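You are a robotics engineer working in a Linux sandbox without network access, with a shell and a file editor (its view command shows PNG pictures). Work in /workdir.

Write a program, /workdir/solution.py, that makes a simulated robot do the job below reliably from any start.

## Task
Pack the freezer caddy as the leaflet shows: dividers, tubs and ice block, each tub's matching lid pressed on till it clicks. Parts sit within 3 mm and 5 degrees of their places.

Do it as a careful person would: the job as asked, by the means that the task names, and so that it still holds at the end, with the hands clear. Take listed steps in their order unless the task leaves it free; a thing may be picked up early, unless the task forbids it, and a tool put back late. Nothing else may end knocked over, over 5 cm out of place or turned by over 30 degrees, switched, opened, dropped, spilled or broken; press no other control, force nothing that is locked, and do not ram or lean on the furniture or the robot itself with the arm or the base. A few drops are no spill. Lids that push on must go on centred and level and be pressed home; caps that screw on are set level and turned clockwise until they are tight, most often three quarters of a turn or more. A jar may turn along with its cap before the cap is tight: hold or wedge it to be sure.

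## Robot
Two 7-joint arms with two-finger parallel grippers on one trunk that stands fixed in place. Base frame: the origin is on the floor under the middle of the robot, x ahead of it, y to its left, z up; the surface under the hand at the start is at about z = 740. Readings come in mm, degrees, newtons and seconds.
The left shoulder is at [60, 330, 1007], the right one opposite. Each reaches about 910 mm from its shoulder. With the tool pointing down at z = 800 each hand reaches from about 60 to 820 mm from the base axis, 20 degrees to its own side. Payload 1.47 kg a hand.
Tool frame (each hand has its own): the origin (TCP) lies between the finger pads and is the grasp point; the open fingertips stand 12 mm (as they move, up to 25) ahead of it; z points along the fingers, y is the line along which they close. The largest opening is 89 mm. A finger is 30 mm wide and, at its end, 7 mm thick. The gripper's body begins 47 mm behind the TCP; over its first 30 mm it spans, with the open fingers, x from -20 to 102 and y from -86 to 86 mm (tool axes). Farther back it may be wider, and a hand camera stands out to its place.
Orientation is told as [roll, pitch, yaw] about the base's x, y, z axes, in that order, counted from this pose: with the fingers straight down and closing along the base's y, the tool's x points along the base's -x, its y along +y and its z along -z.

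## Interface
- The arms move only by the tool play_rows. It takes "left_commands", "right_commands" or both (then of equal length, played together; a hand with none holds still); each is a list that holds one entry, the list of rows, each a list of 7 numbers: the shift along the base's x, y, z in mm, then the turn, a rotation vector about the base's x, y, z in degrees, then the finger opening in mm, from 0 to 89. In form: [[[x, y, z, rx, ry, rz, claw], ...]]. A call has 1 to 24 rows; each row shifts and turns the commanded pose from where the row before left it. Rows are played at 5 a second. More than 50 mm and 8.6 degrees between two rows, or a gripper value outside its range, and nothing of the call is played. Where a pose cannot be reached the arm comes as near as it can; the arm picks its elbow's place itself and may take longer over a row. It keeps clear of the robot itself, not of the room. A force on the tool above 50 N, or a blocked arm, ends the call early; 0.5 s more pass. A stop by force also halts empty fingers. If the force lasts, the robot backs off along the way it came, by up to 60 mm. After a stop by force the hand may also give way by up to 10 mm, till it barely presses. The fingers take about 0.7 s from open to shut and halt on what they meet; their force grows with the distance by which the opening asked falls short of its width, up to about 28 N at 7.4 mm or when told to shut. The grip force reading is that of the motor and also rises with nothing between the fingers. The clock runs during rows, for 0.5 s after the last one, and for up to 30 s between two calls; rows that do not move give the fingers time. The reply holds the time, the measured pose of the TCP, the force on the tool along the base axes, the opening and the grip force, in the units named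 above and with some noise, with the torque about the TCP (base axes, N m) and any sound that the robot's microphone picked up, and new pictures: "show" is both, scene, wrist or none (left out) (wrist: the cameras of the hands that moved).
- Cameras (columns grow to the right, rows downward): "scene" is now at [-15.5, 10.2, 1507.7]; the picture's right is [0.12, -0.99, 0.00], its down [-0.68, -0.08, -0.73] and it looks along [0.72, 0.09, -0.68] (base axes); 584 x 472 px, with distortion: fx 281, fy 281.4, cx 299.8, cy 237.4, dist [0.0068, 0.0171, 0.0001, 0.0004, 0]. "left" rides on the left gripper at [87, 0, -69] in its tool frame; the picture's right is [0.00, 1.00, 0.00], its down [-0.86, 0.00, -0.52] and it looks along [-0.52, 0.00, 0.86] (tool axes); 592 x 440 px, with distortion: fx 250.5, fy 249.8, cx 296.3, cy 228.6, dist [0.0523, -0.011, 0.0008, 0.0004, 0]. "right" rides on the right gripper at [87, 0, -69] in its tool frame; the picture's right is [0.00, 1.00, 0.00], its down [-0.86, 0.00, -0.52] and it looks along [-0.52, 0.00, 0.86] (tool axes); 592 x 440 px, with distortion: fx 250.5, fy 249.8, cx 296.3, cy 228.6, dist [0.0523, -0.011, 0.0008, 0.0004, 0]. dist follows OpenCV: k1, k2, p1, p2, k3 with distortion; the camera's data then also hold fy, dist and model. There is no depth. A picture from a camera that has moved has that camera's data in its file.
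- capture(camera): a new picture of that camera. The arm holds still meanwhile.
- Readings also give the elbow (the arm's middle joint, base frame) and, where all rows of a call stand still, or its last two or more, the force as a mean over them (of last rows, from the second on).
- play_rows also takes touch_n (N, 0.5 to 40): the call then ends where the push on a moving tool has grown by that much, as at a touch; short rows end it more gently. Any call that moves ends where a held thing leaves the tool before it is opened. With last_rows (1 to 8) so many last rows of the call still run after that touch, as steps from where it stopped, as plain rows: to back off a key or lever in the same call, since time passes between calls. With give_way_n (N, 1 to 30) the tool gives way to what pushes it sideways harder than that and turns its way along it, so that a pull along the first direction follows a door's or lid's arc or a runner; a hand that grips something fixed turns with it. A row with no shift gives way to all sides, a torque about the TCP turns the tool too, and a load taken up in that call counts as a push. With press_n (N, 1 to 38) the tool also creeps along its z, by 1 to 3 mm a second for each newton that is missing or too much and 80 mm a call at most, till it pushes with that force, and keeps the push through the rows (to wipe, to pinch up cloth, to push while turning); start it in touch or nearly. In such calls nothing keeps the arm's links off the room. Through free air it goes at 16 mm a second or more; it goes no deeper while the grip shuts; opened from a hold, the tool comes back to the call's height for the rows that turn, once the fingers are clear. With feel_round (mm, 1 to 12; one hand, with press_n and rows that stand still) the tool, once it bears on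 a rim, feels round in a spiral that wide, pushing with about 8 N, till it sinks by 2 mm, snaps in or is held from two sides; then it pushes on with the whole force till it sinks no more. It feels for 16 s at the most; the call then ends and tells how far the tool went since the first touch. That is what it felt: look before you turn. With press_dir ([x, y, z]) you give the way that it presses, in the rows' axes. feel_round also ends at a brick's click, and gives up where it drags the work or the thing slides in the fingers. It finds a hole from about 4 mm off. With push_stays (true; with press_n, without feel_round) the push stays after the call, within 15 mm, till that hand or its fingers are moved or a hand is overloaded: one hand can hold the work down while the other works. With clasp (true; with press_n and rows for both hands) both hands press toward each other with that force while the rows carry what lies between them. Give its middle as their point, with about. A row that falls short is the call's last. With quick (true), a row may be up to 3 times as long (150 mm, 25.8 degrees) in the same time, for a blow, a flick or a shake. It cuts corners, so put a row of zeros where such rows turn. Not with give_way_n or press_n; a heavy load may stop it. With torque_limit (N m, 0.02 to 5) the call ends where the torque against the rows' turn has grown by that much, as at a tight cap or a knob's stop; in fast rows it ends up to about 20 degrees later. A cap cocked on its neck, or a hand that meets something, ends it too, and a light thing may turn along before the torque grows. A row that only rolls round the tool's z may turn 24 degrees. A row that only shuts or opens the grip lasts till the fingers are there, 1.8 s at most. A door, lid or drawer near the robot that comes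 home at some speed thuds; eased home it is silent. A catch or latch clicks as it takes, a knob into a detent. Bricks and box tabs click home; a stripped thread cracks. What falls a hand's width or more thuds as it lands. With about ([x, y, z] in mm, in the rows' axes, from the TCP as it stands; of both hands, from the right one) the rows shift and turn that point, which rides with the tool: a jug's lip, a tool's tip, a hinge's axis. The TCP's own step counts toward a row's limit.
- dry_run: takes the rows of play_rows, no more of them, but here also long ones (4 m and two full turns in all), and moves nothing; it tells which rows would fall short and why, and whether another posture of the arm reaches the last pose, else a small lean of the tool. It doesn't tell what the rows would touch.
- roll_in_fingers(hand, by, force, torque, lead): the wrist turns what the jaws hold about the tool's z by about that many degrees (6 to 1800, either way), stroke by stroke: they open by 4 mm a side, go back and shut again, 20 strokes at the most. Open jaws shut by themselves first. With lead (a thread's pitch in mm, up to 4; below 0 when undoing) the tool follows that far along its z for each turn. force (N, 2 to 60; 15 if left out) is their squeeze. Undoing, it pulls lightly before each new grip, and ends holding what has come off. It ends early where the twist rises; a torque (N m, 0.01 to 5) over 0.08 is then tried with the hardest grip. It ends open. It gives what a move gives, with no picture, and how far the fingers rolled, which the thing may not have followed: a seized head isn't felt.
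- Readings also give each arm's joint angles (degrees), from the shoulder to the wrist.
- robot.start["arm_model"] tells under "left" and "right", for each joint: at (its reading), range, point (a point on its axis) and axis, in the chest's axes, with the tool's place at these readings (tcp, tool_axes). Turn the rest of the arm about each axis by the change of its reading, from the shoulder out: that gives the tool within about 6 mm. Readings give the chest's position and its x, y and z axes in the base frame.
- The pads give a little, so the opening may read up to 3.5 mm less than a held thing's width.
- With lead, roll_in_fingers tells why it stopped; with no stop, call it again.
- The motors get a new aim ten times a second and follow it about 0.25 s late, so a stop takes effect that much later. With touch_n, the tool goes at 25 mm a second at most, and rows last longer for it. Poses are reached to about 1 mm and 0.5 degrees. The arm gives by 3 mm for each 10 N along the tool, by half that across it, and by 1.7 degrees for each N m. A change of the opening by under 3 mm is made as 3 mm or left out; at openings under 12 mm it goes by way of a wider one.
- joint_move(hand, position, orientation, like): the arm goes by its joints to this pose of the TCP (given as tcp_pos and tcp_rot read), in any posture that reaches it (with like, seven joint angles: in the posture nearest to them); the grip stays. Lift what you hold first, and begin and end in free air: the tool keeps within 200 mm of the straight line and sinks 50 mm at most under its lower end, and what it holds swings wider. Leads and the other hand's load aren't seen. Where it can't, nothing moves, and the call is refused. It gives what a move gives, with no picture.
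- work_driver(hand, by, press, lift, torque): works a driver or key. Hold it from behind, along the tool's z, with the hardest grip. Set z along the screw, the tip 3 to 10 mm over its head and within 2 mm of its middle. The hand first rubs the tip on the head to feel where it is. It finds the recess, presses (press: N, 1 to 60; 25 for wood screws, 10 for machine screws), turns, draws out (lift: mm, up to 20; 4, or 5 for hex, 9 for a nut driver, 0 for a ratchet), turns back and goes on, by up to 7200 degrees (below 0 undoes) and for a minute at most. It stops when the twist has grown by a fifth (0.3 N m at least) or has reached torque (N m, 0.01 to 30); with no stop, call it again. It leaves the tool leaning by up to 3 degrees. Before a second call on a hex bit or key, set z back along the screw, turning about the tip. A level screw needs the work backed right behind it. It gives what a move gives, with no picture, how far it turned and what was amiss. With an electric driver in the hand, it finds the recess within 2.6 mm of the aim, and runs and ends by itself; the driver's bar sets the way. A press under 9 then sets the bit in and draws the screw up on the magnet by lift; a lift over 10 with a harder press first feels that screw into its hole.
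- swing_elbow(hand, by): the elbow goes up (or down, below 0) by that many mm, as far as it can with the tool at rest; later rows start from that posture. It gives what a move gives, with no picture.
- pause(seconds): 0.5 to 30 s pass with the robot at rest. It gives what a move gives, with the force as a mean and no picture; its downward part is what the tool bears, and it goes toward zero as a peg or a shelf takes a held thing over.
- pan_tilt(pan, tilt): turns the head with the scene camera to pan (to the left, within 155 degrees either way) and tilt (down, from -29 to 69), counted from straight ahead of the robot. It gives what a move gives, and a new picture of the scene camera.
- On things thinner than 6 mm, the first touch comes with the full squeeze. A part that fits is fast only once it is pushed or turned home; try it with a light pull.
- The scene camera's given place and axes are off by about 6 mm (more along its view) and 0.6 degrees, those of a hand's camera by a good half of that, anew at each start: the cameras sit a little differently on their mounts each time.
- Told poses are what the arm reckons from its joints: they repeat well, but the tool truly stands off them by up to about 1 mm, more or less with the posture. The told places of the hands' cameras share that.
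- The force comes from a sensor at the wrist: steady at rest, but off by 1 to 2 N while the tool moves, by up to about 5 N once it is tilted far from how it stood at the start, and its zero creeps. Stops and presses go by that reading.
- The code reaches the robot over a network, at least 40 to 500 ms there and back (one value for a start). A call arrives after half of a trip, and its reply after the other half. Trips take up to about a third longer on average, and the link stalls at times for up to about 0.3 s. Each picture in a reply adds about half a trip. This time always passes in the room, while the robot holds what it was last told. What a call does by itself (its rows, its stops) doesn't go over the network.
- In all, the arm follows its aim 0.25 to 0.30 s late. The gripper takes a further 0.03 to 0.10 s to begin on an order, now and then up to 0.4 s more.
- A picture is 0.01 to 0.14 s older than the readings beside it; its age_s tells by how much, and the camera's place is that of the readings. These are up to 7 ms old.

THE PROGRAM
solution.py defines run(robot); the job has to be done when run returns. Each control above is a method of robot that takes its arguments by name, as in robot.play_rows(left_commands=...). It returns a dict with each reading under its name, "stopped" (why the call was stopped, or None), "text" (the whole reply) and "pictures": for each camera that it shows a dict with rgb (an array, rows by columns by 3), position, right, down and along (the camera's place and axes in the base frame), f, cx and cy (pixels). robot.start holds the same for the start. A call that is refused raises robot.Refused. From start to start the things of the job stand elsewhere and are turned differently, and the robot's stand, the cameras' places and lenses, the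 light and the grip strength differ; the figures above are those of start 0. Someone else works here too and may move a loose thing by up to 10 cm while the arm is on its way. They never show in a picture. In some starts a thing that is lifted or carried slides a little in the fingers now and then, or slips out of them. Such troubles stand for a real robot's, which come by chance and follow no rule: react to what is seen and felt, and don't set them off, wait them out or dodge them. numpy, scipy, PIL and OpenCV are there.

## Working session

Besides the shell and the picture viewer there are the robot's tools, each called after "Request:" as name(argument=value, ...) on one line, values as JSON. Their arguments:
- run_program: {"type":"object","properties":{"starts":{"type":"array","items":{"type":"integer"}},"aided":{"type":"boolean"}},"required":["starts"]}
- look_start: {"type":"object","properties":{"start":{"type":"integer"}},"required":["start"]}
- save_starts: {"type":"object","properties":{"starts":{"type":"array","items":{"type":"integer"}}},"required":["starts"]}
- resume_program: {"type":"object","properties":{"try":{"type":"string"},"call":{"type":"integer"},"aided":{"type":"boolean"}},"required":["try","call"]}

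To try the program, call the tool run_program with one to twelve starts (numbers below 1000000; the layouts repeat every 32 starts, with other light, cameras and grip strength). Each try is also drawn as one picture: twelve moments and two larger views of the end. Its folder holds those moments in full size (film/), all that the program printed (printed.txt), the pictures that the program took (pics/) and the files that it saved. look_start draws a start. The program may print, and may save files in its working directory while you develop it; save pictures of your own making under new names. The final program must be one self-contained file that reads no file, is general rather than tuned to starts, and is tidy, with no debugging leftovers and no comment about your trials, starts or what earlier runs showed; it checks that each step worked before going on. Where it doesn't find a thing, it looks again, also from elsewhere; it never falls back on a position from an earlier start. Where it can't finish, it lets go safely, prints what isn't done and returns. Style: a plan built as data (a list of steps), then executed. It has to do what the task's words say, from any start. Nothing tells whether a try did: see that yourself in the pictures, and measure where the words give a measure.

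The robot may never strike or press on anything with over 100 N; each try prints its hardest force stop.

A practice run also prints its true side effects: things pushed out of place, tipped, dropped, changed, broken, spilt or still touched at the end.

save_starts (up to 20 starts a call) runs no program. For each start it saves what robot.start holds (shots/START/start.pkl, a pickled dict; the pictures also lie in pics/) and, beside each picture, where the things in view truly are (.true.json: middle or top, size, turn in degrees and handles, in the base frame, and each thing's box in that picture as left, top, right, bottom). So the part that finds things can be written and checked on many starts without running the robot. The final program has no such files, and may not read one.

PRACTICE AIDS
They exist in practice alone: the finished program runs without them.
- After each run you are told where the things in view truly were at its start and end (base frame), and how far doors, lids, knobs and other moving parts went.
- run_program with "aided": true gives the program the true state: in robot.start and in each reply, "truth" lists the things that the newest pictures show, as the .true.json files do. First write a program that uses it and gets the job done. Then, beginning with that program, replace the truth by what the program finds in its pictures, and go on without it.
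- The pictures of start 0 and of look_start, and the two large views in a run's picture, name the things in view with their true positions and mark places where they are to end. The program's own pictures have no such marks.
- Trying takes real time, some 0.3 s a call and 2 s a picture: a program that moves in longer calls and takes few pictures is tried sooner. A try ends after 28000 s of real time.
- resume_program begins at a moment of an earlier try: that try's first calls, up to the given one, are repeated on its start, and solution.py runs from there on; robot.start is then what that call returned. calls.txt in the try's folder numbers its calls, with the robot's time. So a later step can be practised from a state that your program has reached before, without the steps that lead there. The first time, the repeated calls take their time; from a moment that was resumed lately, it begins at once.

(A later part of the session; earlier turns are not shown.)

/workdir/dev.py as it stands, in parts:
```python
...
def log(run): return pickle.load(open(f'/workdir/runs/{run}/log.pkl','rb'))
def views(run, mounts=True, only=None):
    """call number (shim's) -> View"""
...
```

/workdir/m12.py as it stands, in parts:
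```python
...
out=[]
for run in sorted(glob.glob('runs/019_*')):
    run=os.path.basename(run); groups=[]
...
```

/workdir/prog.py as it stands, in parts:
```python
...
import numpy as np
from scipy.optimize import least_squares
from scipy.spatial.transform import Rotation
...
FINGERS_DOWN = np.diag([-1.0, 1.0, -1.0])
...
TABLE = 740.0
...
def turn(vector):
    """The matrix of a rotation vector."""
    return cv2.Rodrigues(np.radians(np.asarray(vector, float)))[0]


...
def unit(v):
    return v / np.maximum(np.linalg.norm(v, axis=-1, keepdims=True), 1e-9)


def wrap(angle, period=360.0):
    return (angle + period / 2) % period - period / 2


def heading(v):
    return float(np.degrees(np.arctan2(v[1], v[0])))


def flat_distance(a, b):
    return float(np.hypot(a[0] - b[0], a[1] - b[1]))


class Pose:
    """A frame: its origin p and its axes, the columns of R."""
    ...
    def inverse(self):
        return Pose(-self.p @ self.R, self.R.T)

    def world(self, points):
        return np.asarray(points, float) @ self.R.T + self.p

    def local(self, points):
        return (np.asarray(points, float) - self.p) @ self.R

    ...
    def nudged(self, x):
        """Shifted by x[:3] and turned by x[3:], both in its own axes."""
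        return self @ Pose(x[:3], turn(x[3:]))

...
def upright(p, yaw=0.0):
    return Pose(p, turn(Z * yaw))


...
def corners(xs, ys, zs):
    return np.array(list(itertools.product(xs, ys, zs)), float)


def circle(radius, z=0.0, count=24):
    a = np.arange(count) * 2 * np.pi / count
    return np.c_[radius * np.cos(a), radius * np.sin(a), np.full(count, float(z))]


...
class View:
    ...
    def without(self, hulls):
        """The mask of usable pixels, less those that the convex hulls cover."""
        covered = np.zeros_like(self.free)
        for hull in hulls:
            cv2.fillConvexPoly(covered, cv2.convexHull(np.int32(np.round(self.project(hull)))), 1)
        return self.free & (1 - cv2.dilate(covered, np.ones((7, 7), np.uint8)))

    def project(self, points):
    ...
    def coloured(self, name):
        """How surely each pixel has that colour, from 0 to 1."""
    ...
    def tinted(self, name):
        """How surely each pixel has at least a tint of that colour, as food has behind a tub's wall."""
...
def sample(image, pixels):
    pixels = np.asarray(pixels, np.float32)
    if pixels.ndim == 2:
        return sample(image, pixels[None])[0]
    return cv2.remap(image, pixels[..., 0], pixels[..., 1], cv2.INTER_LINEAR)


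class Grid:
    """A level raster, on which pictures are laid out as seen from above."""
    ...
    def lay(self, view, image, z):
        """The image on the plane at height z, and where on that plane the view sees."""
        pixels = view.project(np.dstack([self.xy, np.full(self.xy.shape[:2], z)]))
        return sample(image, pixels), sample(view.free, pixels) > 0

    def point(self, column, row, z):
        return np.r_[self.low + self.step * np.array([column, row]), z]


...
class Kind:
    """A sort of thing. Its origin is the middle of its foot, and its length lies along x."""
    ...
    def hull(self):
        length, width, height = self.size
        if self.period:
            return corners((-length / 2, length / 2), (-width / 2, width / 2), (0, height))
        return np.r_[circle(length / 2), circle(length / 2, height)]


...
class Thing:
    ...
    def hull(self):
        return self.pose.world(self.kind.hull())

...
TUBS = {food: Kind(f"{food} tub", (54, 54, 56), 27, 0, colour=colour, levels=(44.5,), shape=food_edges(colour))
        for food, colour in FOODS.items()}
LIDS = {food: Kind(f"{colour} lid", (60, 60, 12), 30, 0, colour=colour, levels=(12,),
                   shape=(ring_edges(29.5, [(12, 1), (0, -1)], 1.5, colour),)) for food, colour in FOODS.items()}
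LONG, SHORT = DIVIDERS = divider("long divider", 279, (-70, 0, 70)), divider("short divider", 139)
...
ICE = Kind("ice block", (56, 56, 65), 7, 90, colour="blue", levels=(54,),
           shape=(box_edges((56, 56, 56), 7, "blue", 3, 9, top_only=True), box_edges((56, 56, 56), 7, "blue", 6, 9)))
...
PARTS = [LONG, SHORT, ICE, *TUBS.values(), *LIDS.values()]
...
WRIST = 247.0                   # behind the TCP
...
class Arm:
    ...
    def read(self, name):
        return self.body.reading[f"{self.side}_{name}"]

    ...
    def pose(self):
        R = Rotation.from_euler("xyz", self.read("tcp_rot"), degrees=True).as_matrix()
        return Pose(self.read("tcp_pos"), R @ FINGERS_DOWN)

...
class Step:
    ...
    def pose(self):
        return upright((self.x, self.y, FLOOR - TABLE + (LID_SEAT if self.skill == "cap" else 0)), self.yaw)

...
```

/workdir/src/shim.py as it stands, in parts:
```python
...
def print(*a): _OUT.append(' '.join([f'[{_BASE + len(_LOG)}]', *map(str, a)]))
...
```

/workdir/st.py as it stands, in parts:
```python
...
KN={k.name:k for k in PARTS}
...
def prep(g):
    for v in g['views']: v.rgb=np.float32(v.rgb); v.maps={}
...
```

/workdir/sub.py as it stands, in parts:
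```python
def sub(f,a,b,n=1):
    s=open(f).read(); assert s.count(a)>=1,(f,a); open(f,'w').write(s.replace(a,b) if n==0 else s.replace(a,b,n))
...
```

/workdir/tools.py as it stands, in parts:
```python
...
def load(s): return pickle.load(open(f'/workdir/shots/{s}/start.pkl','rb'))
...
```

```bash
cd /workdir && cat st.py hook.py exp4.py build.py dev.py tools.py; ls runs | tail -30
```

```text
from dev import *
from scipy.optimize import minimize
def solid(kind):
    if kind in TUBS.values(): return np.r_[circle(21.5,1.5),circle(25.8,44.5)]
    if kind is ICE: return (corners((-21,21),(-21,21),(7,49))[:,None]+7*unit(corners((-1,0,1),(-1,0,1),(-1,0,1)))).reshape(-1,3)
    return kind.hull()
def evidence(view,kind,known):
    mask=view.tinted(kind.colour) if kind in TUBS.values() else view.coloured(kind.colour)
    return np.float32((1.5*mask-0.5)*view.without([t.hull() for t in known if t.kind.colour==kind.colour]))
def overlap(views,maps,points):
    tot=0; area=0
    for v,m in zip(views,maps):
        px=np.clip(v.project(points),-300,900)
        x0,y0=np.maximum(px.min(0).astype(int)-1,0); x1,y1=np.maximum(px.max(0).astype(int)+3,0)
        part=m[y0:y1,x0:x1]
        if part.size:
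            c=np.zeros(part.shape,np.uint8)
            cv2.fillConvexPoly(c,cv2.convexHull(np.int32((px-(x0,y0))*16)),255,cv2.LINE_AA,4)
            tot+=float((part*c).sum()); area+=float(((part!=0)*c).sum())
    return tot/255,tot/max(area,1)
def fit(views,kind,c,known,pts=None):
    maps=[evidence(v,kind,known) for v in views]
    pts=solid(kind) if pts is None else pts; mid=pts.mean(0); pts=pts-mid
    scale=np.r_[4,4,4,8,*[8*min(1,70/kind.size[0])]*2]
    f=lambda pose:-overlap(views,maps,pose.world(pts))[0]
    starts=[Pose(c,turn(Z*a)@turn(Y*b)@turn(X*r)) for a in range(0,360,15) for b in (-20,0,20) for r in range(0,181,30)]
    starts.sort(key=f); out=[]
    def refine(p,k,n):
        r=minimize(lambda x:f(p.nudged(x*scale)),np.zeros(6),method='Nelder-Mead',options=dict(initial_simplex=np.r_[np.zeros((1,6)),np.eye(6)*k],maxfev=n,xatol=0.02,fatol=1))
        return p.nudged(r.x*scale)
    out=sorted([refine(p,2,150) for p in starts[:60:6]],key=f)
    best=out[0]; flipped=best@Pose(R=turn(X*180))
    out=sorted([refine(refine(p,1,250),0.4,250) for p in (best,flipped,out[1])],key=f)
    return out[0]@Pose(-mid),overlap(views,maps,out[0].world(pts))[1],[round(-f(p)) for p in out]
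KN={k.name:k for k in PARTS}
def known_of(g):
    out=[]; T={(t['name'],tuple(t['centre'])):t for v in g['views'] for t in v.truth}
    for t in T.values():
        if np.linalg.norm(np.subtract(t['centre'],g['truth']['centre']))<6: continue
        n=t['name'].replace('frozen ','')
        if n in KN and t['tilt']<5: out.append(Thing(KN[n],upright((*t['centre'][:2],t['foot_top_z'][0]),t['yaw'])))
    return out
def prep(g):
    for v in g['views']: v.rgb=np.float32(v.rgb); v.maps={}
if __name__=='__main__':
    import sys,time
    D=pickle.load(open('drops.pkl','rb')); rng=np.random.default_rng(0); res={}
    for i,g in enumerate(D):
        if not g['truth'] or len(g['views'])<5 or sys.argv[1] not in g['kind'] or g['truth']['centre'][2]>800: continue
        prep(g); K=KN[g['kind']]; t=g['truth']; t0=time.time()
        pose,q,sc=fit(g['views'],K,t['centre']+rng.normal(0,4,3),known_of(g))
        c=pose.world((0,0,K.size[2]/2)); res[i]=pose
        print(i,g['kind'],'true tilt',t['tilt'],'got %.0f'%np.degrees(np.arccos(pose.R[2,2])),'err',(c-t['centre']).round(1),'q %.2f'%q,sc,'%.0fs'%(time.time()-t0),flush=True)
        for v in g['views']: v.rgb=None; v.maps={}
    pickle.dump(res,open(f'fit_{sys.argv[1]}.pkl','wb'))
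# practice hook: lets go of the part somewhere on its way
_DROP = {"at": None}
_play = Arm.play
def _play2(self, poses, **options):
    at = _DROP["at"]
    if at is None or self.read("grasp_force") < 12 or self.gap < 2 or flat_distance(poses[-1].p, self.aim.p) < 40:
        return _play(self, poses, **options)
    _DROP["at"] = None
    k = int(at * (len(poses) - 1)); poses = poses[:k + 4][:24]; wide = min(89.0, self.gap + 10)
    rows = [[*(b.p - a.p).tolist(), *turn_vector(b.R @ a.R.T).tolist(), float(self.claw if i < k else wide)]
            for i, (a, b) in enumerate(zip([self.aim] + poses, poses))]
    self.body.call("play_rows", **{f"{self.side}_commands": [rows]})
    self.aim, self.claw = self.pose, wide
    print("DROPPED", self.side, "at %.2f" % at, self.pose.p)
    return f"stopped in row 1 ({self.side} hand): the held thing left the tool"
Arm.play = _play2
def run(robot):
    p = Packer(robot, PLAN); _restore(p)
    for a in p.arms: a.aim = a.pose
    arm = p.body.right; arm.claw = 72
    R = arm.aim.R; c = np.r_[arm.pose.p[:2], 829.5]
    tool = Pose(c, R)
    def rep(n):
        v = arm.look()
        print(n, p.body.snaps, arm.pose.p - tool.p, arm.force, [(t['name'][-3:], t['centre'], t['yaw']) for t in p.body.reading['truth'] if flat_distance(t['centre'], c) < 10])
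    rep("start")
    g = Pose((*c[:2], 793 + 1.5 + fingertip(60)), R)
    arm.move(g, step=4, touch=5); arm.set_claw(48); rep("gripped")
    arm.move(g.shifted(Z * 6), step=1); rep("up 6")
    arm.move(g.shifted(Z * 20), step=2); rep("up 20")
    arm.move(g.shifted(-Z * 1), step=2, touch=4); rep("down")
    arm.set_claw(72); arm.move(arm.aim.shifted(Z * 30)); rep("end")
import sys,glob,pickle,base64
parts=sorted(glob.glob('/workdir/src/[a-z]_*.py'))
extra=[a for a in sys.argv[1:] if a.endswith('.py')]
src=''.join(open(p).read() for p in parts)
open('/workdir/prog.py','w').write(src)
if 'final' in sys.argv: src=''.join(l for l in src.splitlines(True) if '#DBG' not in l)
for e in extra: src+='\n\n'+open(e).read()
if 'final' not in sys.argv:
    shim=open('/workdir/src/shim.py').read()
    for a in sys.argv[1:]:
        if ':' in a:
            run,call=a.split(':'); S=pickle.load(open(f'/workdir/runs/{run}/states.pkl','rb')); k=max(k for k in S if k<=int(call)); st=S[k]
            if k!=int(call): st['arms']=[(m,w,None,None,c) for m,w,_,_,c in st['arms']]
            shim=shim.replace('None #RESUME',repr((int(call),base64.b64encode(pickle.dumps(st)))))
    src+=shim
open('/workdir/solution.py','w').write(src)
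compile(src,'solution.py','exec'); print(len(src.split('\n')),'lines')
import pickle, glob, json, os, numpy as np, cv2
import prog as P
from prog import *
from tools import save, up
np.set_printoptions(precision=2, suppress=True, linewidth=200)
def log(run): return pickle.load(open(f'/workdir/runs/{run}/log.pkl','rb'))
def views(run, mounts=True, only=None):
    """call number (shim's) -> View"""
    L=log(run); files=sorted([f for f in glob.glob(f'/workdir/runs/{run}/pics/*.png') if not os.path.basename(f).startswith('000')], key=lambda f:int(os.path.basename(f).split('_')[0]))
    caps=[]; acc={}
    for i,(n,k,e) in enumerate(L):
        acc={**acc,**e}
        if e['pictures']: caps.append((i+1,k,acc))
        acc={a:b for a,b in acc.items() if a!='view'}
    last={}
    for i,k,e in caps:
        if 'view' in e: last[e['view'][0]]=e['view'][1:]
    out={}; files=files[len(files)-len(caps):]
    for (i,k,e),f in zip(caps,files):
        if only is not None and i not in only: continue
        side=k['camera']; assert side in f
        pic=dict(e['pictures'][side]); pic['rgb']=cv2.imread(f)[...,::-1]
        R=Rotation.from_euler("xyz", e[side+"_tcp_rot"], degrees=True).as_matrix()
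        v=View(pic,Pose(e[side+'_tcp_pos'],R@FINGERS_DOWN),e[side+'_finger_gap'],*last[side])
        v.n=i; v.side=side; v.truth=e.get('truth'); v.file=f
        out[i]=v
    return out
def show(v,k=2): return up(np.clip(v.rgb,0,255).astype(np.uint8),k)
def dots(im,px,k,col=(255,0,255),r=1):
    for p in np.reshape(px,(-1,2)): cv2.circle(im,tuple(np.int32(np.round(((p+0.5)*k-0.5)*16))),r*16,col,-1,cv2.LINE_AA,4)
def draw(im,v,shape,pose,k,col=(255,0,255)):
    for e in shape:
        pts,_,_=e.outline(pose.local(v.camera.p))
        if len(pts):
            px=v.project(pose.world(pts)); px=px[(np.abs(px)<2000).all(1)]; dots(im,px,k,col)
def tile(ims,cols):
    h=max(i.shape[0] for i in ims); w=max(i.shape[1] for i in ims)
    rows=(len(ims)+cols-1)//cols; out=np.zeros((rows*h,cols*w,3),np.uint8)
    for n,i in enumerate(ims):
        if i.ndim==2: i=np.dstack([i]*3)
        out[n//cols*h:n//cols*h+i.shape[0],n%cols*w:n%cols*w+i.shape[1]]=i
    return out
def surveys(s):
    V=list(views(f'007_start{s}').values())
    return [v for v in V if v.side=='left'][-3:],[v for v in V if v.side=='right'][-3:]
import pickle, json, numpy as np, cv2
def load(s): return pickle.load(open(f'/workdir/shots/{s}/start.pkl','rb'))
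def truth(s):
    out=[]
    for c in ['scene','left','right']:
        for t in json.load(open(f'/workdir/shots/{s}/pics/000_{c}.true.json'))['things']:
            if not any(o['name']==t['name'] and o['centre']==t['centre'] for o in out): out.append(t)
    return out
def save(name,rgb): cv2.imwrite(f'/workdir/view/{name}.png',cv2.cvtColor(np.ascontiguousarray(rgb),cv2.COLOR_RGB2BGR))
def up(im,k): return cv2.resize(im,None,fx=k,fy=k,interpolation=cv2.INTER_CUBIC)
013_start3
013_start4
014_start2
015_start2
016_start2
017_start2
018_start10
018_start11
018_start12
018_start14
018_start15
018_start16
018_start17
018_start18
018_start19
018_start6
018_start7
018_start9
019_start15
019_start20
019_start22
019_start23
019_start25
019_start26
019_start27
019_start28
019_start29
019_start30
019_start31
019_start6
```

View /workdir/start0/pics/000_scene.png

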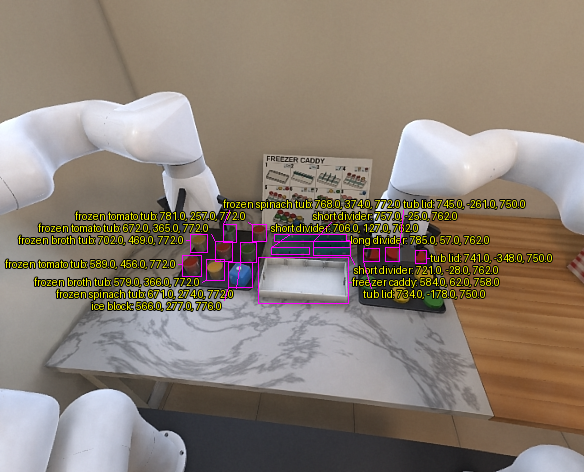

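```bash
cd /workdir && ls; ls runs/019_start20 | head; cat kin.py | head -70; python3 -c "
from tools import *
s=load(0); import pprint; pprint.pprint(s['arm_model'],width=200,compact=True)"
```

```text
L.py
base0.py
build.py
cal0.py
dev.py
div.pkl
drops.pkl
elbow.py
exp1.py
exp2.py
exp3.py
exp4.py
exp5.py
exp6.py
fit_divider.pkl
fit_ice.pkl
fit_lid.pkl
fit_tub.pkl
fix0.pkl
hook.py
kin.py
m1.py
m10.py
m11.py
m12.py
m13.py
m14.py
m15.py
m2.py
m3.py
m4.py
m5.py
m6.py
m7.py
m8.py
m9.py
pics
prog.py
runs
s.sh
shots
slides.py
solution.py
src
src_v1
st.py
start0
sub.py
t1.py
t1.txt
t2.py
t3.py
t4.py
tools.py
view
vis0.py
calls.txt
film
film.png
log.pkl
out.txt
pics
printed.txt
solution.py
states.pkl
import numpy as np
from scipy.spatial.transform import Rotation as Rot
from tools import *
R0=np.diag([-1.,1.,-1.])
def rpy(r=0,p=0,y=0): return Rot.from_euler('xyz',[r,p,y],degrees=True).as_matrix()@R0
def rv(axis,deg): return Rot.from_rotvec(np.array(axis,float)*deg,degrees=True).as_matrix()
def stretch(h,p,R):
    S=np.array([60,330 if h=='left' else -330,1007.])
    v=np.array(p)-247*R[:,2]-S
    a=v@R[:,2]; b=np.sqrt(v@v-a*a)
    return np.hypot(a,b-76)
if __name__=='__main__':
    for s in range(32):
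        T=truth(s); L=[t for t in T if t['name']=='long divider'][0]; C=[t for t in T if t['name']=='freezer caddy'][0]
        c=np.array(L['centre']); a=np.radians(L['yaw']); u=np.array([np.cos(a),np.sin(a),0]); n=np.cross([0,0,1],u)
        out=[]
        for off,roll in [(0,0),(0,40),(35,30),(105,30),(105,45),(125,55)]:
            best=99
            for h,sg in(('left',-1),('right',1)):
                for al in np.arange(0,40,1.):
                    up_=np.array([0,0,1.])*np.cos(np.radians(al))-n*np.sin(np.radians(al))
                    z=-up_*np.cos(np.radians(roll))-sg*u*np.sin(np.radians(roll))
                    y=np.cross(up_,u); R=np.c_[np.cross(y,z),y,z]
                    tip=c-[0,0,18]+sg*u*off+up_*22
                    if stretch(h,tip-24*z,R)<643: break
                best=min(best,al)
            out.append(int(best))
        cc=np.array(C['centre']); a=np.radians((C['yaw']%180)-180); u=np.array([np.cos(a),np.sin(a),0]); n=np.cross([0,0,1],u)
        need={}
        for h in('left','right'):
            S=np.array([60,330 if h=='left' else -330,0]); o=[]
            for j in (35,-35):
              for i in (-105,-35,35,105):
                p=cc+u*i+n*j; p[2]=830; d=p-S; d[2]=0; d/=np.linalg.norm(d)
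                for al in range(40):
                    z=np.array([0,0,-1])*np.cos(np.radians(al))+d*np.sin(np.radians(al))
                    if stretch(h,p,np.c_[z,z,z])<643: break
                o.append(al)
            need[h]=o
        print(s,L['centre'][:2],L['yaw'],'misalign',out,'| caddy',C['yaw'],need)
{'left': {'at': [64.03, -25.95, -45.15, 113.66, -18.12, 85.48, -156.58],
          'axis': [[0.0, 0.0, -1.0], [0.899, 0.4379, 0.0], [0.1916, -0.3935, -0.8991], [0.355, 0.8819, -0.3103], [-0.915, 0.3958, 0.0782], [0.397, 0.9178, -0.0002], [-0.0006, 0.0004, 1.0]],
          'point': [[60.0, 330.0, 0.0], [60.0, 330.0, 0.0], [3.9, 445.3, 263.5], [51.9, 431.6, 279.7], [380.1, 315.9, 326.3], [380.1, 315.9, 326.3], [449.9, 285.7, 229.4]],
          'range': [[-175.0, 175.0], [-116.0, 118.0], [-175.0, 175.0], [-3.0, 181.0], [-175.0, 175.0], [-95.0, 178.0], [-175.0, 175.0]],
          'slides': [False, False, False, False, False, False, False],
          'tcp': [450.0, 285.7, 79.6],
          'tool_axes': [[-1.0, -0.0005, -0.0006], [-0.0005, 1.0, -0.0004], [0.0006, -0.0004, -1.0]]},
 'right': {'at': [86.96, -19.45, -51.97, 112.97, -15.49, 79.51, -140.41],
           'axis': [[0.0, 0.0, 1.0], [-0.9986, 0.0531, 0.0], [-0.0177, -0.3324, 0.943], [-0.5757, 0.7744, 0.2622], [0.7595, 0.6253, -0.1792], [-0.6357, 0.772, -0.0005], [0.0025, 0.0015, -1.0]],
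           'point': [[60.0, -330.0, 0.0], [60.0, -330.0, 0.0], [54.8, -427.4, 276.3], [97.7, -399.1, 287.1], [381.3, -192.4, 299.2], [381.3, -192.4, 299.2], [440.2, -144.0, 202.4]],
           'range': [[-175.0, 175.0], [-116.0, 118.0], [-175.0, 175.0], [-3.0, 181.0], [-175.0, 175.0], [-95.0, 178.0], [-175.0, 175.0]],
           'slides': [False, False, False, False, False, False, False],
           'tcp': [440.6, -143.7, 52.6],
           'tool_axes': [[-1.0, 0.0021, -0.0025], [0.0021, 1.0, 0.0015], [0.0025, 0.0015, -1.0]]}}
```

```bash
cd /workdir && cp -r src src_v2
cat > m16.py <<'E'
from dev import *
import sys
def wrist(shoulder,pose):
    forearm = unit(pose.p - shoulder)
    for _ in range(4):
        line = pose.world([*-76.0 * unit((forearm @ pose.R)[:2]), -WRIST]) - shoulder
        d = np.linalg.norm(line)
        slope = np.degrees(np.arccos(np.clip((d * d + 351.2 ** 2 - 297.7 ** 2) / (2 * d * 351.2), -1, 1))) + 12.75
        forearm = turn(unit(np.cross(Z, line)) * slope) @ unit(line)
    f = forearm @ pose.R
    return np.degrees(np.arccos(f[2])), heading(f)
rows=[]
for r in sys.argv[1:]:
    for n,k,e in log(r):
        for side,s in(('left',1),('right',-1)):
            if side+'_commands' in k:
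                R=Rotation.from_euler("xyz", e[side+"_tcp_rot"], degrees=True).as_matrix(); p=Pose(e[side+'_tcp_pos'],R@FINGERS_DOWN)
                j=e[side+'_joint angles']; sh=np.array([60,330*s,1007.])
                b,t=wrist(sh,p); rows.append((j[5],b,wrap(s*j[6]-t),wrap(s*j[6]-heading(p.local(sh))-180),j[4],j[6]))
a=np.array(rows)
for lo,hi in((-90,0),(0,10),(10,20),(20,30),(30,45),(45,60),(60,120)):
    m=(a[:,0]>lo)&(a[:,0]<=hi)
    if m.any(): print(lo,hi,m.sum(),'bend err',np.percentile(a[m,1]-a[m,0],[5,50,95]),'twist err',np.percentile(np.abs(a[m,2]),[50,95]),'old',np.percentile(np.abs(a[m,3]),[50,95]),'j5',np.percentile(np.abs(a[m,4]),[50,95,100]))
print(np.percentile(np.abs(a[:,5]),[50,95,99,100]))
E
python3 build.py >/dev/null; python3 m16.py 018_start{7,11,12,14,19,15} 019_start{20,22}
```

```text
-90 0 65 bend err [ 13.82  25.4  140.82] twist err [ 79.02 156.92] old [110.46 156.83] j5 [ 88.2  157.72 175.2 ]
0 10 70 bend err [-0.04  5.2  12.88] twist err [26.17 64.26] old [14.51 63.13] j5 [19.25 79.9  90.  ]
10 20 113 bend err [-3.93  0.05  5.08] twist err [ 7.36 34.46] old [18.12 48.62] j5 [25.   64.96 96.5 ]
20 30 338 bend err [-8.64 -0.02  2.58] twist err [ 4.55 28.31] old [ 9.62 45.96] j5 [13.2  62.64 72.6 ]
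30 45 765 bend err [-3.84 -0.15  0.36] twist err [ 4.16 19.2 ] old [ 4.82 25.08] j5 [ 6.9  38.08 62.8 ]
45 60 1013 bend err [-6.62 -0.45  0.77] twist err [ 6.12 21.58] old [ 6.65 21.58] j5 [10.5  36.58 60.9 ]
60 120 464 bend err [-13.88  -1.53   0.37] twist err [ 8.16 25.47] old [10.25 25.4 ] j5 [17.7  51.45 81.8 ]
[ 23.   100.76 144.24 175.6 ]
```

```bash
cd /workdir && cat sub.py && cat m14.py && cat exp6.py && tail -25 runs/019_start20/out.txt | cut -c1-220
```

```text
def sub(f,a,b,n=1):
    s=open(f).read(); assert s.count(a)>=1,(f,a); open(f,'w').write(s.replace(a,b) if n==0 else s.replace(a,b,n))
A,B,C,D,E_,F,G='src/a_geometry.py','src/b_vision.py','src/c_things.py','src/d_arm.py','src/e_grips.py','src/f_packer.py','src/g_plan.py'
from st import *
D=pickle.load(open('drops.pkl','rb')); R=pickle.load(open('fit_lid.pkl','rb'))
rs=np.arange(18,30.1,1)
for i,pose in R.items():
    if i in (15,28,39): continue
    g=D[i]; prep(g); K=KN[g['kind']]
    if pose.R[2,2]<0: pose=pose@Pose((0,0,12),turn(X*180))
    f=fit_outline(g['views'],K.shape,pose,(3,3,3,5,5,0),(4,2,1.5)); pose=f.pose
    v=g['views'][4]
    pts=np.array([circle(r,12,48) for r in rs])
    prof=np.array([sample(v.channel('white'),v.project(pose.world(pts))) for v in g['views']])
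    prof=prof-prof[:,:1]
    print(i,g['truth']['tilt'],'%.0f'%np.degrees(np.arccos(pose.R[2,2])),(pose.world((0,0,6))-g['truth']['centre']).round(0),'%.2f'%f.support,np.median(prof[4],1).round().astype(int),'band %.1f'%np.median(prof[:,6:8].mean(1)-prof[:,:2].mean(1)), 'abs %.1f'%np.median(np.abs(prof[:,7]-prof[:,10])))
    for v in g['views']: v.rgb=None; v.maps={}
R=pickle.load(open('fit_divider.pkl','rb')); ims=[]
for i in (58,9,30):
    g=D[i]; prep(g); L=KN[g['kind']].size[0]; v=g['views'][4]
    xs,zs=np.meshgrid(np.arange(-90,90,.25),np.arange(-4,40,.25)); p=R[i].world(np.dstack([xs,0*xs,zs]))
    ims.append(np.uint8(np.clip(sample(v.rgb,v.project(p))*1.5,0,255)))
save('a',tile(ims,1))
def run(robot):
    p = Packer(robot, PLAN); p.prepare(); p.missing = lambda: []
    rng = np.random.default_rng(int(abs(robot.start["left_tcp_pos"][0] * 1000 + robot.start["right_tcp_pos"][1] * 10)))
    seen, empty = [], set()
    for i, step in enumerate(PLAN):
        print("STEP", i, step)
        drop = rng.random() < (0.25 if step.kind is LONG else 0.3 if step.kind is SHORT else 1 if step.kind is ICE else 0.5)
        drop |= (step.x, step.y) in empty
        for attempt in range(2):
            _DROP["at"] = rng.uniform(0.1, 0.85) if drop else None
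            try:
                getattr(p, step.skill)(step); break
            except Trouble as trouble:
                print(f"trouble with {step}: {trouble}")
                try:
                    arm = p.load and p.load.arm
                    if "left the tool" in str(trouble): p.load = None
                    p.let_go()
                    if "left the tool" not in str(trouble):
                        if attempt == 0 and "not where it was" in str(trouble):
                            p.survey(); continue
                        break
                    arm.claw = OPEN
                    arm.move(arm.within_reach(camera_over(np.r_[np.clip(arm.pose.p[0], 420, 700), min(arm.pose.p[1], 450), 1040], 180)))
                    arm.look()
                    word = step.kind.name.split()[-1]
                    known = [t.pose.p for t in p.loose + p.packed()] + seen
                    new = [t for t in p.body.reading["truth"] if t["name"].split()[-1] == word and (t["tilt"] > 8 or all(flat_distance(t["centre"], k) > 7 for k in known))
                           and all(flat_distance(t["centre"], k) > 7 for k in seen)]
                    print("FELL", step.kind.name, [(t["name"], t["centre"], t["tilt"]) for t in new])
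                    seen += [t["centre"] for t in new]
                    if new:
                        c = np.array(min(new, key=lambda t: flat_distance(t["centre"], arm.pose.p))["centre"])
                        arm = p.use(p.body.left if c[1] > 0 else p.body.right); arm.claw = OPEN
                        for dx, dy in ((0, 130), (80, 0), (0, -130), (-130, 0), (0, 0)):
                            arm.move(arm.within_reach(camera_over(np.array([np.clip(c[0] + dx, 380, 800), min(c[1] + dy, 490), 945]), 180)))
                            arm.look(); print("CLOSE", step.kind.name, c)
                except Trouble as again:
                    print("again", again)
                break
        if step not in p.done: empty.add((step.x, step.y)) if step.skill == "stand" else None
    p.survey()
[427] trouble with the yellow lid at 35, -35 mm from the caddy's middle: the right arm was stopped in row 1 (right hand): the held thing left the tool
[429] FELL yellow lid [('tub lid', [658.0, -293.0, 750.0], 0)]
[431] CLOSE yellow lid [ 658. -293.  750.]
[433] CLOSE yellow lid [ 658. -293.  750.]
[435] CLOSE yellow lid [ 658. -293.  750.]
[437] CLOSE yellow lid [ 658. -293.  750.]
[439] CLOSE yellow lid [ 658. -293.  750.]
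[439] STEP 18 the ice block at 105, -35 mm from the caddy's middle
[441]    elbow right [-39.7, -496.9, 1232.2] [-54.9, -361.1, 1280.2] [ 0.4  0.1 -0.2] None
[442]    unwound right [-171.4, 33.2, 165.3, 140.6, -8.3, 71.9, -46.2] [4.1, -32.7, -10.9, 140.7, -6.2, 71.7, -48.3] [ 370.  -380.   999.8]
[442]    take left cost 0.1 at [569.41 228.7  744.  ] tilt [0. 0. 0.] 167.93760336543872
[444]    spot [ 2.82  0.88 -0.24  2.47] 0.96 78
[447]    spot [ 0.22 -0.12 -0.57 -0.18] 0.77 37
[448]    gripped 15.7 27.4 [ 1.1 -0.6  2.2] [0.16 0.32 0.66]
[451] DROPPED left at 0.48 [540.1 -33.5 901.7]
[451] trouble with the ice block at 105, -35 mm from the caddy's middle: the left arm was stopped in row 1 (left hand): the held thing left the tool
[453] FELL ice block [('ice block', [473.0, 112.0, 768.0], 90)]
[455] CLOSE ice block [473. 112. 768.]
[457] CLOSE ice block [473. 112. 768.]
[459] CLOSE ice block [473. 112. 768.]
[461] CLOSE ice block [473. 112. 768.]
[463] CLOSE ice block [473. 112. 768.]
[465]    elbow left [36.0, 472.9, 1266.9] [60.0, 377.0, 1300.9] [-0.2 -0.3  0.4] None
[474]    elbow left [-55.0, 412.1, 1269.2] [-56.1, 392.9, 1274.1] [0.2 0.1 0. ] None
[482] survey [614.56   7.22 740.  ] -91.67042853475677 11 2 [] [('short divider', 758, -74), ('broth tub', 573, 104), ('yellow lid', 658, -294), ('red lid', 562, -359), ('spinach tub', 651, 222), ('tomato tub', 728, 293)
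```

```bash
cd /workdir && cat > src/c_ways.py <<'E'


# ---------------------------------------------------------------- parts that may lie any way up

def coloured_body(kind):
    """Points whose hull shows the part's colour from every side."""
    if kind in TUBS.values():
        return np.r_[circle(21.5, 1.5), circle(25.8, 44.5)]
    if kind is ICE:
        rounding = 7 * unit(corners((-1, 0, 1), (-1, 0, 1), (-1, 0, 1)))
        return (corners((-21, 21), (-21, 21), (7, 49))[:, None] + rounding).reshape(-1, 3)
    return kind.hull() * (1 if kind.period else (0.98, 0.98, 1))


def evidence(view, kind, known):
    """1 where a pixel has the part's colour, -0.5 where not, and 0 where a known thing may account for it."""
    mask = view.tinted(kind.colour) if kind in TUBS.values() else view.coloured(kind.colour)
    alike = [thing.hull() for thing in known if thing.kind.colour in (kind.colour, "any")]
    return np.float32((1.5 * mask - 0.5) * view.without(alike))


def sightings(views, kind, known, count=3):
    """The points at which the views best agree on a patch of the part's colour that no known thing accounts for."""
    grid, maps = Grid((560, 0), (330, 640), 4.0), [evidence(view, kind, known) for view in views]
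    heights, scores = np.arange(TABLE + 4, TABLE + 115, 10), []
    for z in heights:
        layers, seen = zip(*[grid.lay(view, image, z) for view, image in zip(views, maps)])
        layer = np.sum(layers, 0) / np.maximum(np.sum(seen, 0), 2.5, dtype=np.float32)
        scores.append(cv2.GaussianBlur(layer, (0, 0), 3.5) - cv2.GaussianBlur(np.maximum(layer, 0), (0, 0), 20))
    best, level, points = np.max(scores, 0), np.argmax(scores, 0), []
    while len(points) < count and best.max() > 0.0:
        row, column = np.unravel_index(best.argmax(), best.shape)
        points.append(grid.point(column, row, heights[level[row, column]]))
        print("   sighting", kind.name, points[-1], "%.2f" % best.max()) #DBG
        cv2.circle(best, (int(column), int(row)), 18, -1.0, -1)
    return points


def covered(views, maps, points):
    """The sum and the mean of the evidence that the hull of the points covers in the views."""
    total, area = 0.0, 1.0
    for view, image in zip(views, maps):
        pixels = np.clip(view.project(points), -300, 900)
        low, high = np.maximum(pixels.min(0).astype(int) - 1, 0), np.maximum(pixels.max(0).astype(int) + 3, 0)
        part = image[low[1]:high[1], low[0]:high[0]]
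        if part.size:
            inside = np.zeros(part.shape, np.uint8)
            cv2.fillConvexPoly(inside, cv2.convexHull(np.int32((pixels - low) * 16)), 255, cv2.LINE_AA, 4)
            total += float((part * inside).sum())
            area += float(inside[part != 0].sum())
    return total / 255, total / area


def fit_silhouette(views, kind, point, known):
    """The pose near the point in which the part best covers its colour in the views, and how well it does."""
    maps, body = [evidence(view, kind, known) for view in views], coloured_body(kind)
    middle = body.mean(0)
    scale = np.r_[4, 4, 4, 8, [8 * min(1, 70 / kind.size[0])] * 2]

    def loss(pose):
        return -covered(views, maps, pose.world(body - middle))[0]

    def refined(pose, size, tries):
        options = {"initial_simplex": size * np.eye(7, 6, -1), "maxfev": tries, "xatol": 0.02, "fatol": 1}
        x = minimize(lambda x: loss(pose.nudged(x * scale)), np.zeros(6), method="Nelder-Mead", options=options).x
        return pose.nudged(x * scale)

    starts = [Pose(point, turn(Z * yaw) @ turn(Y * pitch) @ turn(X * roll))
              for yaw in range(0, 360, 15) for pitch in (-20, 0, 20) for roll in range(0, 181, 30)]
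    first, second = sorted([refined(pose, 2, 150) for pose in sorted(starts, key=loss)[:60:6]], key=loss)[:2]
    pose = min([refined(refined(pose, 1.5, 300), 0.4, 250)
                for pose in (first, first @ Pose(R=turn(X * 180)), second)], key=loss)
    return pose @ Pose(-middle), covered(views, maps, pose.world(body - middle))[1]


def right_way_round(views, kind, pose):
    """Of the poses with the same silhouette, the one in which the part's mark shows where it should.

    The marks are the ice block's cap, the shadow within a lid's skirt and a divider's notches.
    """
    turns, channel = [0 * X, 180 * X], kind.colour
    if kind is ICE:
        turns, facing = turns + [90 * X, -90 * X, 90 * Y, -90 * Y], Z
        mark, beside = circle(3, 58), circle(18, 56)
    elif kind in LIDS.values():
        channel, facing = "white", -Z
        mark, beside = circle(25.5), circle(18.5)
    elif kind in DIVIDERS:
        xs, zs = ((-70, 0, 70), (22, 27, 32)) if kind is LONG else ((0,), (4, 9, 14))
        facing, mark = None, corners(np.add.outer(xs, np.arange(-5, 6)).ravel(), (0,), zs)
        beside = mark * (1, 1, -1) + 36 * Z
    else:
        return pose

    def contrast(pose):
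        seen = [view for view in views if facing is None or unit(pose.local(view.camera.p) - mark[0]) @ facing > 0.3]
        steps = [np.subtract(*[sample(view.channel(channel), view.project(pose.world(points))).mean()
                               for points in (beside, mark)]) for view in seen]
        return np.median(steps) if steps else 7.0 + pose.R[2, 2]

    middle = Pose(coloured_body(kind).mean(0))
    poses = [pose @ middle @ Pose(R=turn(vector)) @ middle.inverse() for vector in turns]
    print("   marks", np.array([contrast(p) for p in poses])) #DBG
    return max(poses, key=contrast)
E
python3 - <<'E'
from sub import *
sub(A,'import least_squares','import least_squares, minimize')
E
python3 build.py; cat > m17.py <<'E'
from dev import *
import st,sys
D=pickle.load(open('drops.pkl','rb'))
import prog; prog.print=lambda *a: print(a[1].round(0),end=' ')
for k in ('lid','ice','divider'):
    R=pickle.load(open(f'fit_{k}.pkl','rb'))
    for i,pose in R.items():
        if i in (4,15,28,39): continue
        g=D[i]; st.prep(g); K=st.KN[g['kind']]
        p=right_way_round(g['views'],K,pose)
        print(i,g['kind'],'true',g['truth']['tilt'],'got %.0f'%np.degrees(np.arccos(p.R[2,2])),(p.world((0,0,K.size[2]/2))-g['truth']['centre']).round(0))
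        for v in g['views']: v.rgb=None; v.maps={}
E
python3 m17.py
```

```text
1399 lines
[15.  8.] 2 red lid true 160 got 159 [1. 3. 0.]
[2. 8.] 13 red lid true 0 got 3 [ 0. -1. -2.]
[ 8. -2.] 14 red lid true 13 got 13 [ 1. -2. -2.]
[-1.  8.] 19 yellow lid true 0 got 1 [ 0. -2. -1.]
[24.  8.] 25 red lid true 180 got 179 [-0. -1. -1.]
[8. 0.] 26 red lid true 14 got 13 [ 0. -2. -3.]
[-0.  8.] 27 red lid true 18 got 20 [ 0. -1. -2.]
[8. 5.] 35 red lid true 14 got 6 [ 4. 10.  7.]
[8. 2.] 36 red lid true 16 got 16 [-1. -2. -2.]
[ 8. 24.] 44 red lid true 180 got 176 [ 2.  2. -0.]
[8. 1.] 45 red lid true 18 got 20 [ 2.  0. -2.]
[ 8. 22.] 53 red lid true 176 got 175 [-1.  1. -1.]
[ 8. -0.] 54 red lid true 14 got 18 [-2.  0. -2.]
[0. 8.] 60 red lid true 0 got 2 [-2. -2. -3.]
[-1.  8.] 61 red lid true 7 got 7 [-1. -2. -2.]
[8. 2.] 67 red lid true 4 got 6 [ 0. -1. -3.]
[ 8. -0.] 68 red lid true 7 got 7 [ 1. -1. -2.]
[ 8. 20.] 76 red lid true 180 got 176 [ 0. -1. -1.]
[ 8. -1.] 77 red lid true 8 got 7 [-0. -2. -2.]
[8. 0.] 88 red lid true 16 got 17 [-0.  0. -2.]
[-1.  8.] 89 red lid true 6 got 6 [ 0.  0. -2.]
[-1.  8.] 90 red lid true 13 got 14 [ 1. -1. -3.]
[-2.  8.] 97 red lid true 0 got 3 [ 1. -0. -2.]
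[59.  6.  4.  1.  7. -0.] 8 ice block true 0 got 1 [-1. -1.  0.]
[ 6. -0. 37.  7.  1. -0.] 20 ice block true 90 got 90 [-1.  1. -2.]
[ 6. -0.  0. 39.  7.  7.] 42 ice block true 90 got 90 [-1.  2. -1.]
[-0.  6.  2.  1.  7.  7.] 50 ice block true 90 got 90 [1. 1. 0.]
[ 6.  0.  7.  7.  0. -0.] 83 ice block true 90 got 90 [ 8. -0. -1.]
[ 7.  0. -1.  6. 10. -0.] 93 ice block true 161 got 90 [-0.  4.  2.]
[ 6. 66.  7.  0. -2.  7.] 101 ice block true 0 got 2 [-2. -1. -0.]
[-24.  24.] 0 short divider true 90 got 88 [ 1.  3. -1.]
[-21.  21.] 1 short divider true 90 got 89 [ 1.  3. -0.]
[ 16. -16.] 9 short divider true 91 got 93 [ 1. -1. -2.]
[-18.  18.] 30 long divider true 91 got 91 [-0. -1. -4.]
[-17.  17.] 31 short divider true 97 got 97 [-0. -1. -1.]
[-2.  2.] 51 long divider true 0 got 2 [ 1. -1. -1.]
[-21.  21.] 58 short divider true 90 got 92 [-1. -1. -0.]
[-3.  3.] 59 short divider true 0 got 2 [-1. -1. -1.]
[-23.  23.] 64 short divider true 90 got 87 [ 1.  1. -2.]
[ 12. -12.] 72 short divider true 98 got 102 [ 0. -2. -1.]
[-22.  22.] 73 short divider true 93 got 94 [-1. -2.  0.]
[-21.  21.] 84 short divider true 89 got 87 [ 0. -0. -1.]
[ 23. -23.] 86 short divider true 95 got 94 [-0.  1. -2.]
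[-22.  22.] 87 short divider true 85 got 87 [ 1.  2. -2.]
[-14.  14.] 94 short divider true 52 got 51 [-2. -1. -3.]
[ 16. -16.] 95 short divider true 7 got 8 [ 0.  0. -0.]
```

```bash
cd /workdir && cat > m18.py <<'E'
from dev import *
import sys, prog
KN={k.name:k for k in PARTS}
out=[]
prog.print=lambda *a: out.append(float(a[-1]))
for r in sorted(glob.glob('runs/019_*')):
    r=r[5:]; L=log(r); caps=[i+1 for i,(n,k,e) in enumerate(L) if e['pictures']]
    if 'survey' not in open(f'runs/{r}/out.txt').read().splitlines()[-1]: continue
    V=list(views(r,only=caps[-8:]).values())
    T=[]
    for v in V:
        for t in v.truth:
            if not any(t['name']==o['name'] and np.linalg.norm(np.subtract(t['centre'],o['centre']))<8 for o in T): T.append(t)
    known=[];strays=[]
    for t in T:
        n=t['name'].replace('frozen ',''); c=np.array(t['centre'])
        if n=='tub lid':
            px=[[sample(v.coloured(col),v.project(c[None]+circle(15,4))).mean() for v in V] for col in('red','yellow','green')]
            n=('red','yellow','green')[int(np.argmax(np.mean(px,1)))]+' lid'
        if n not in KN: continue
        if t['tilt']<4: known.append(Thing(KN[n],upright((*c[:2],t['foot_top_z'][0]),t['yaw'])))
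        else: strays.append((KN[n],c,t['tilt']))
    S=pickle.load(open(f'runs/{r}/states.pkl','rb')); lf=S[max(S)]['leaflet']
    known.append(Thing(Kind('leaflet',lf[1],colour='any'),Pose(lf[4],lf[5])))
    for K in PARTS:
        if K is LONG: continue
        mine=[s for s in strays if s[0].colour==K.colour]; out.clear()
        pts=sightings(V,K,known,len(mine)+1)
        hit=[min([flat_distance(p,s[1])/(1+s[0].size[0]//100*2) for s in mine],default=99)<20 for p in pts]
        res=[]
        for k,c,t in mine:
            if k is not K and K is not SHORT: continue
            i=int(np.argmin([np.linalg.norm(p-c) for p in pts])) if pts else None
            res.append(f"tilt {t} z{c[2]:.0f} "+(f"#{i} {out[i]:.2f} {np.int32(pts[i]-c)}" if pts else 'NONE'))
        false=[(np.int32(p).tolist(),s) for p,s,h in zip(pts,out,hit) if not h and s>0.1]
        if res or false: print(r[9:],K.name,' | '.join(res),'FALSE' if false else '',*false,flush=True)
E
python3 m18.py
```

```text
Traceback (most recent call last):
  File "/workdir/m18.py", line 23, in <module>
    S=pickle.load(open(f'runs/{r}/states.pkl','rb')); lf=S[max(S)]['leaflet']
                                                           ~~~^^^
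ValueError: max() iterable argument is empty
```

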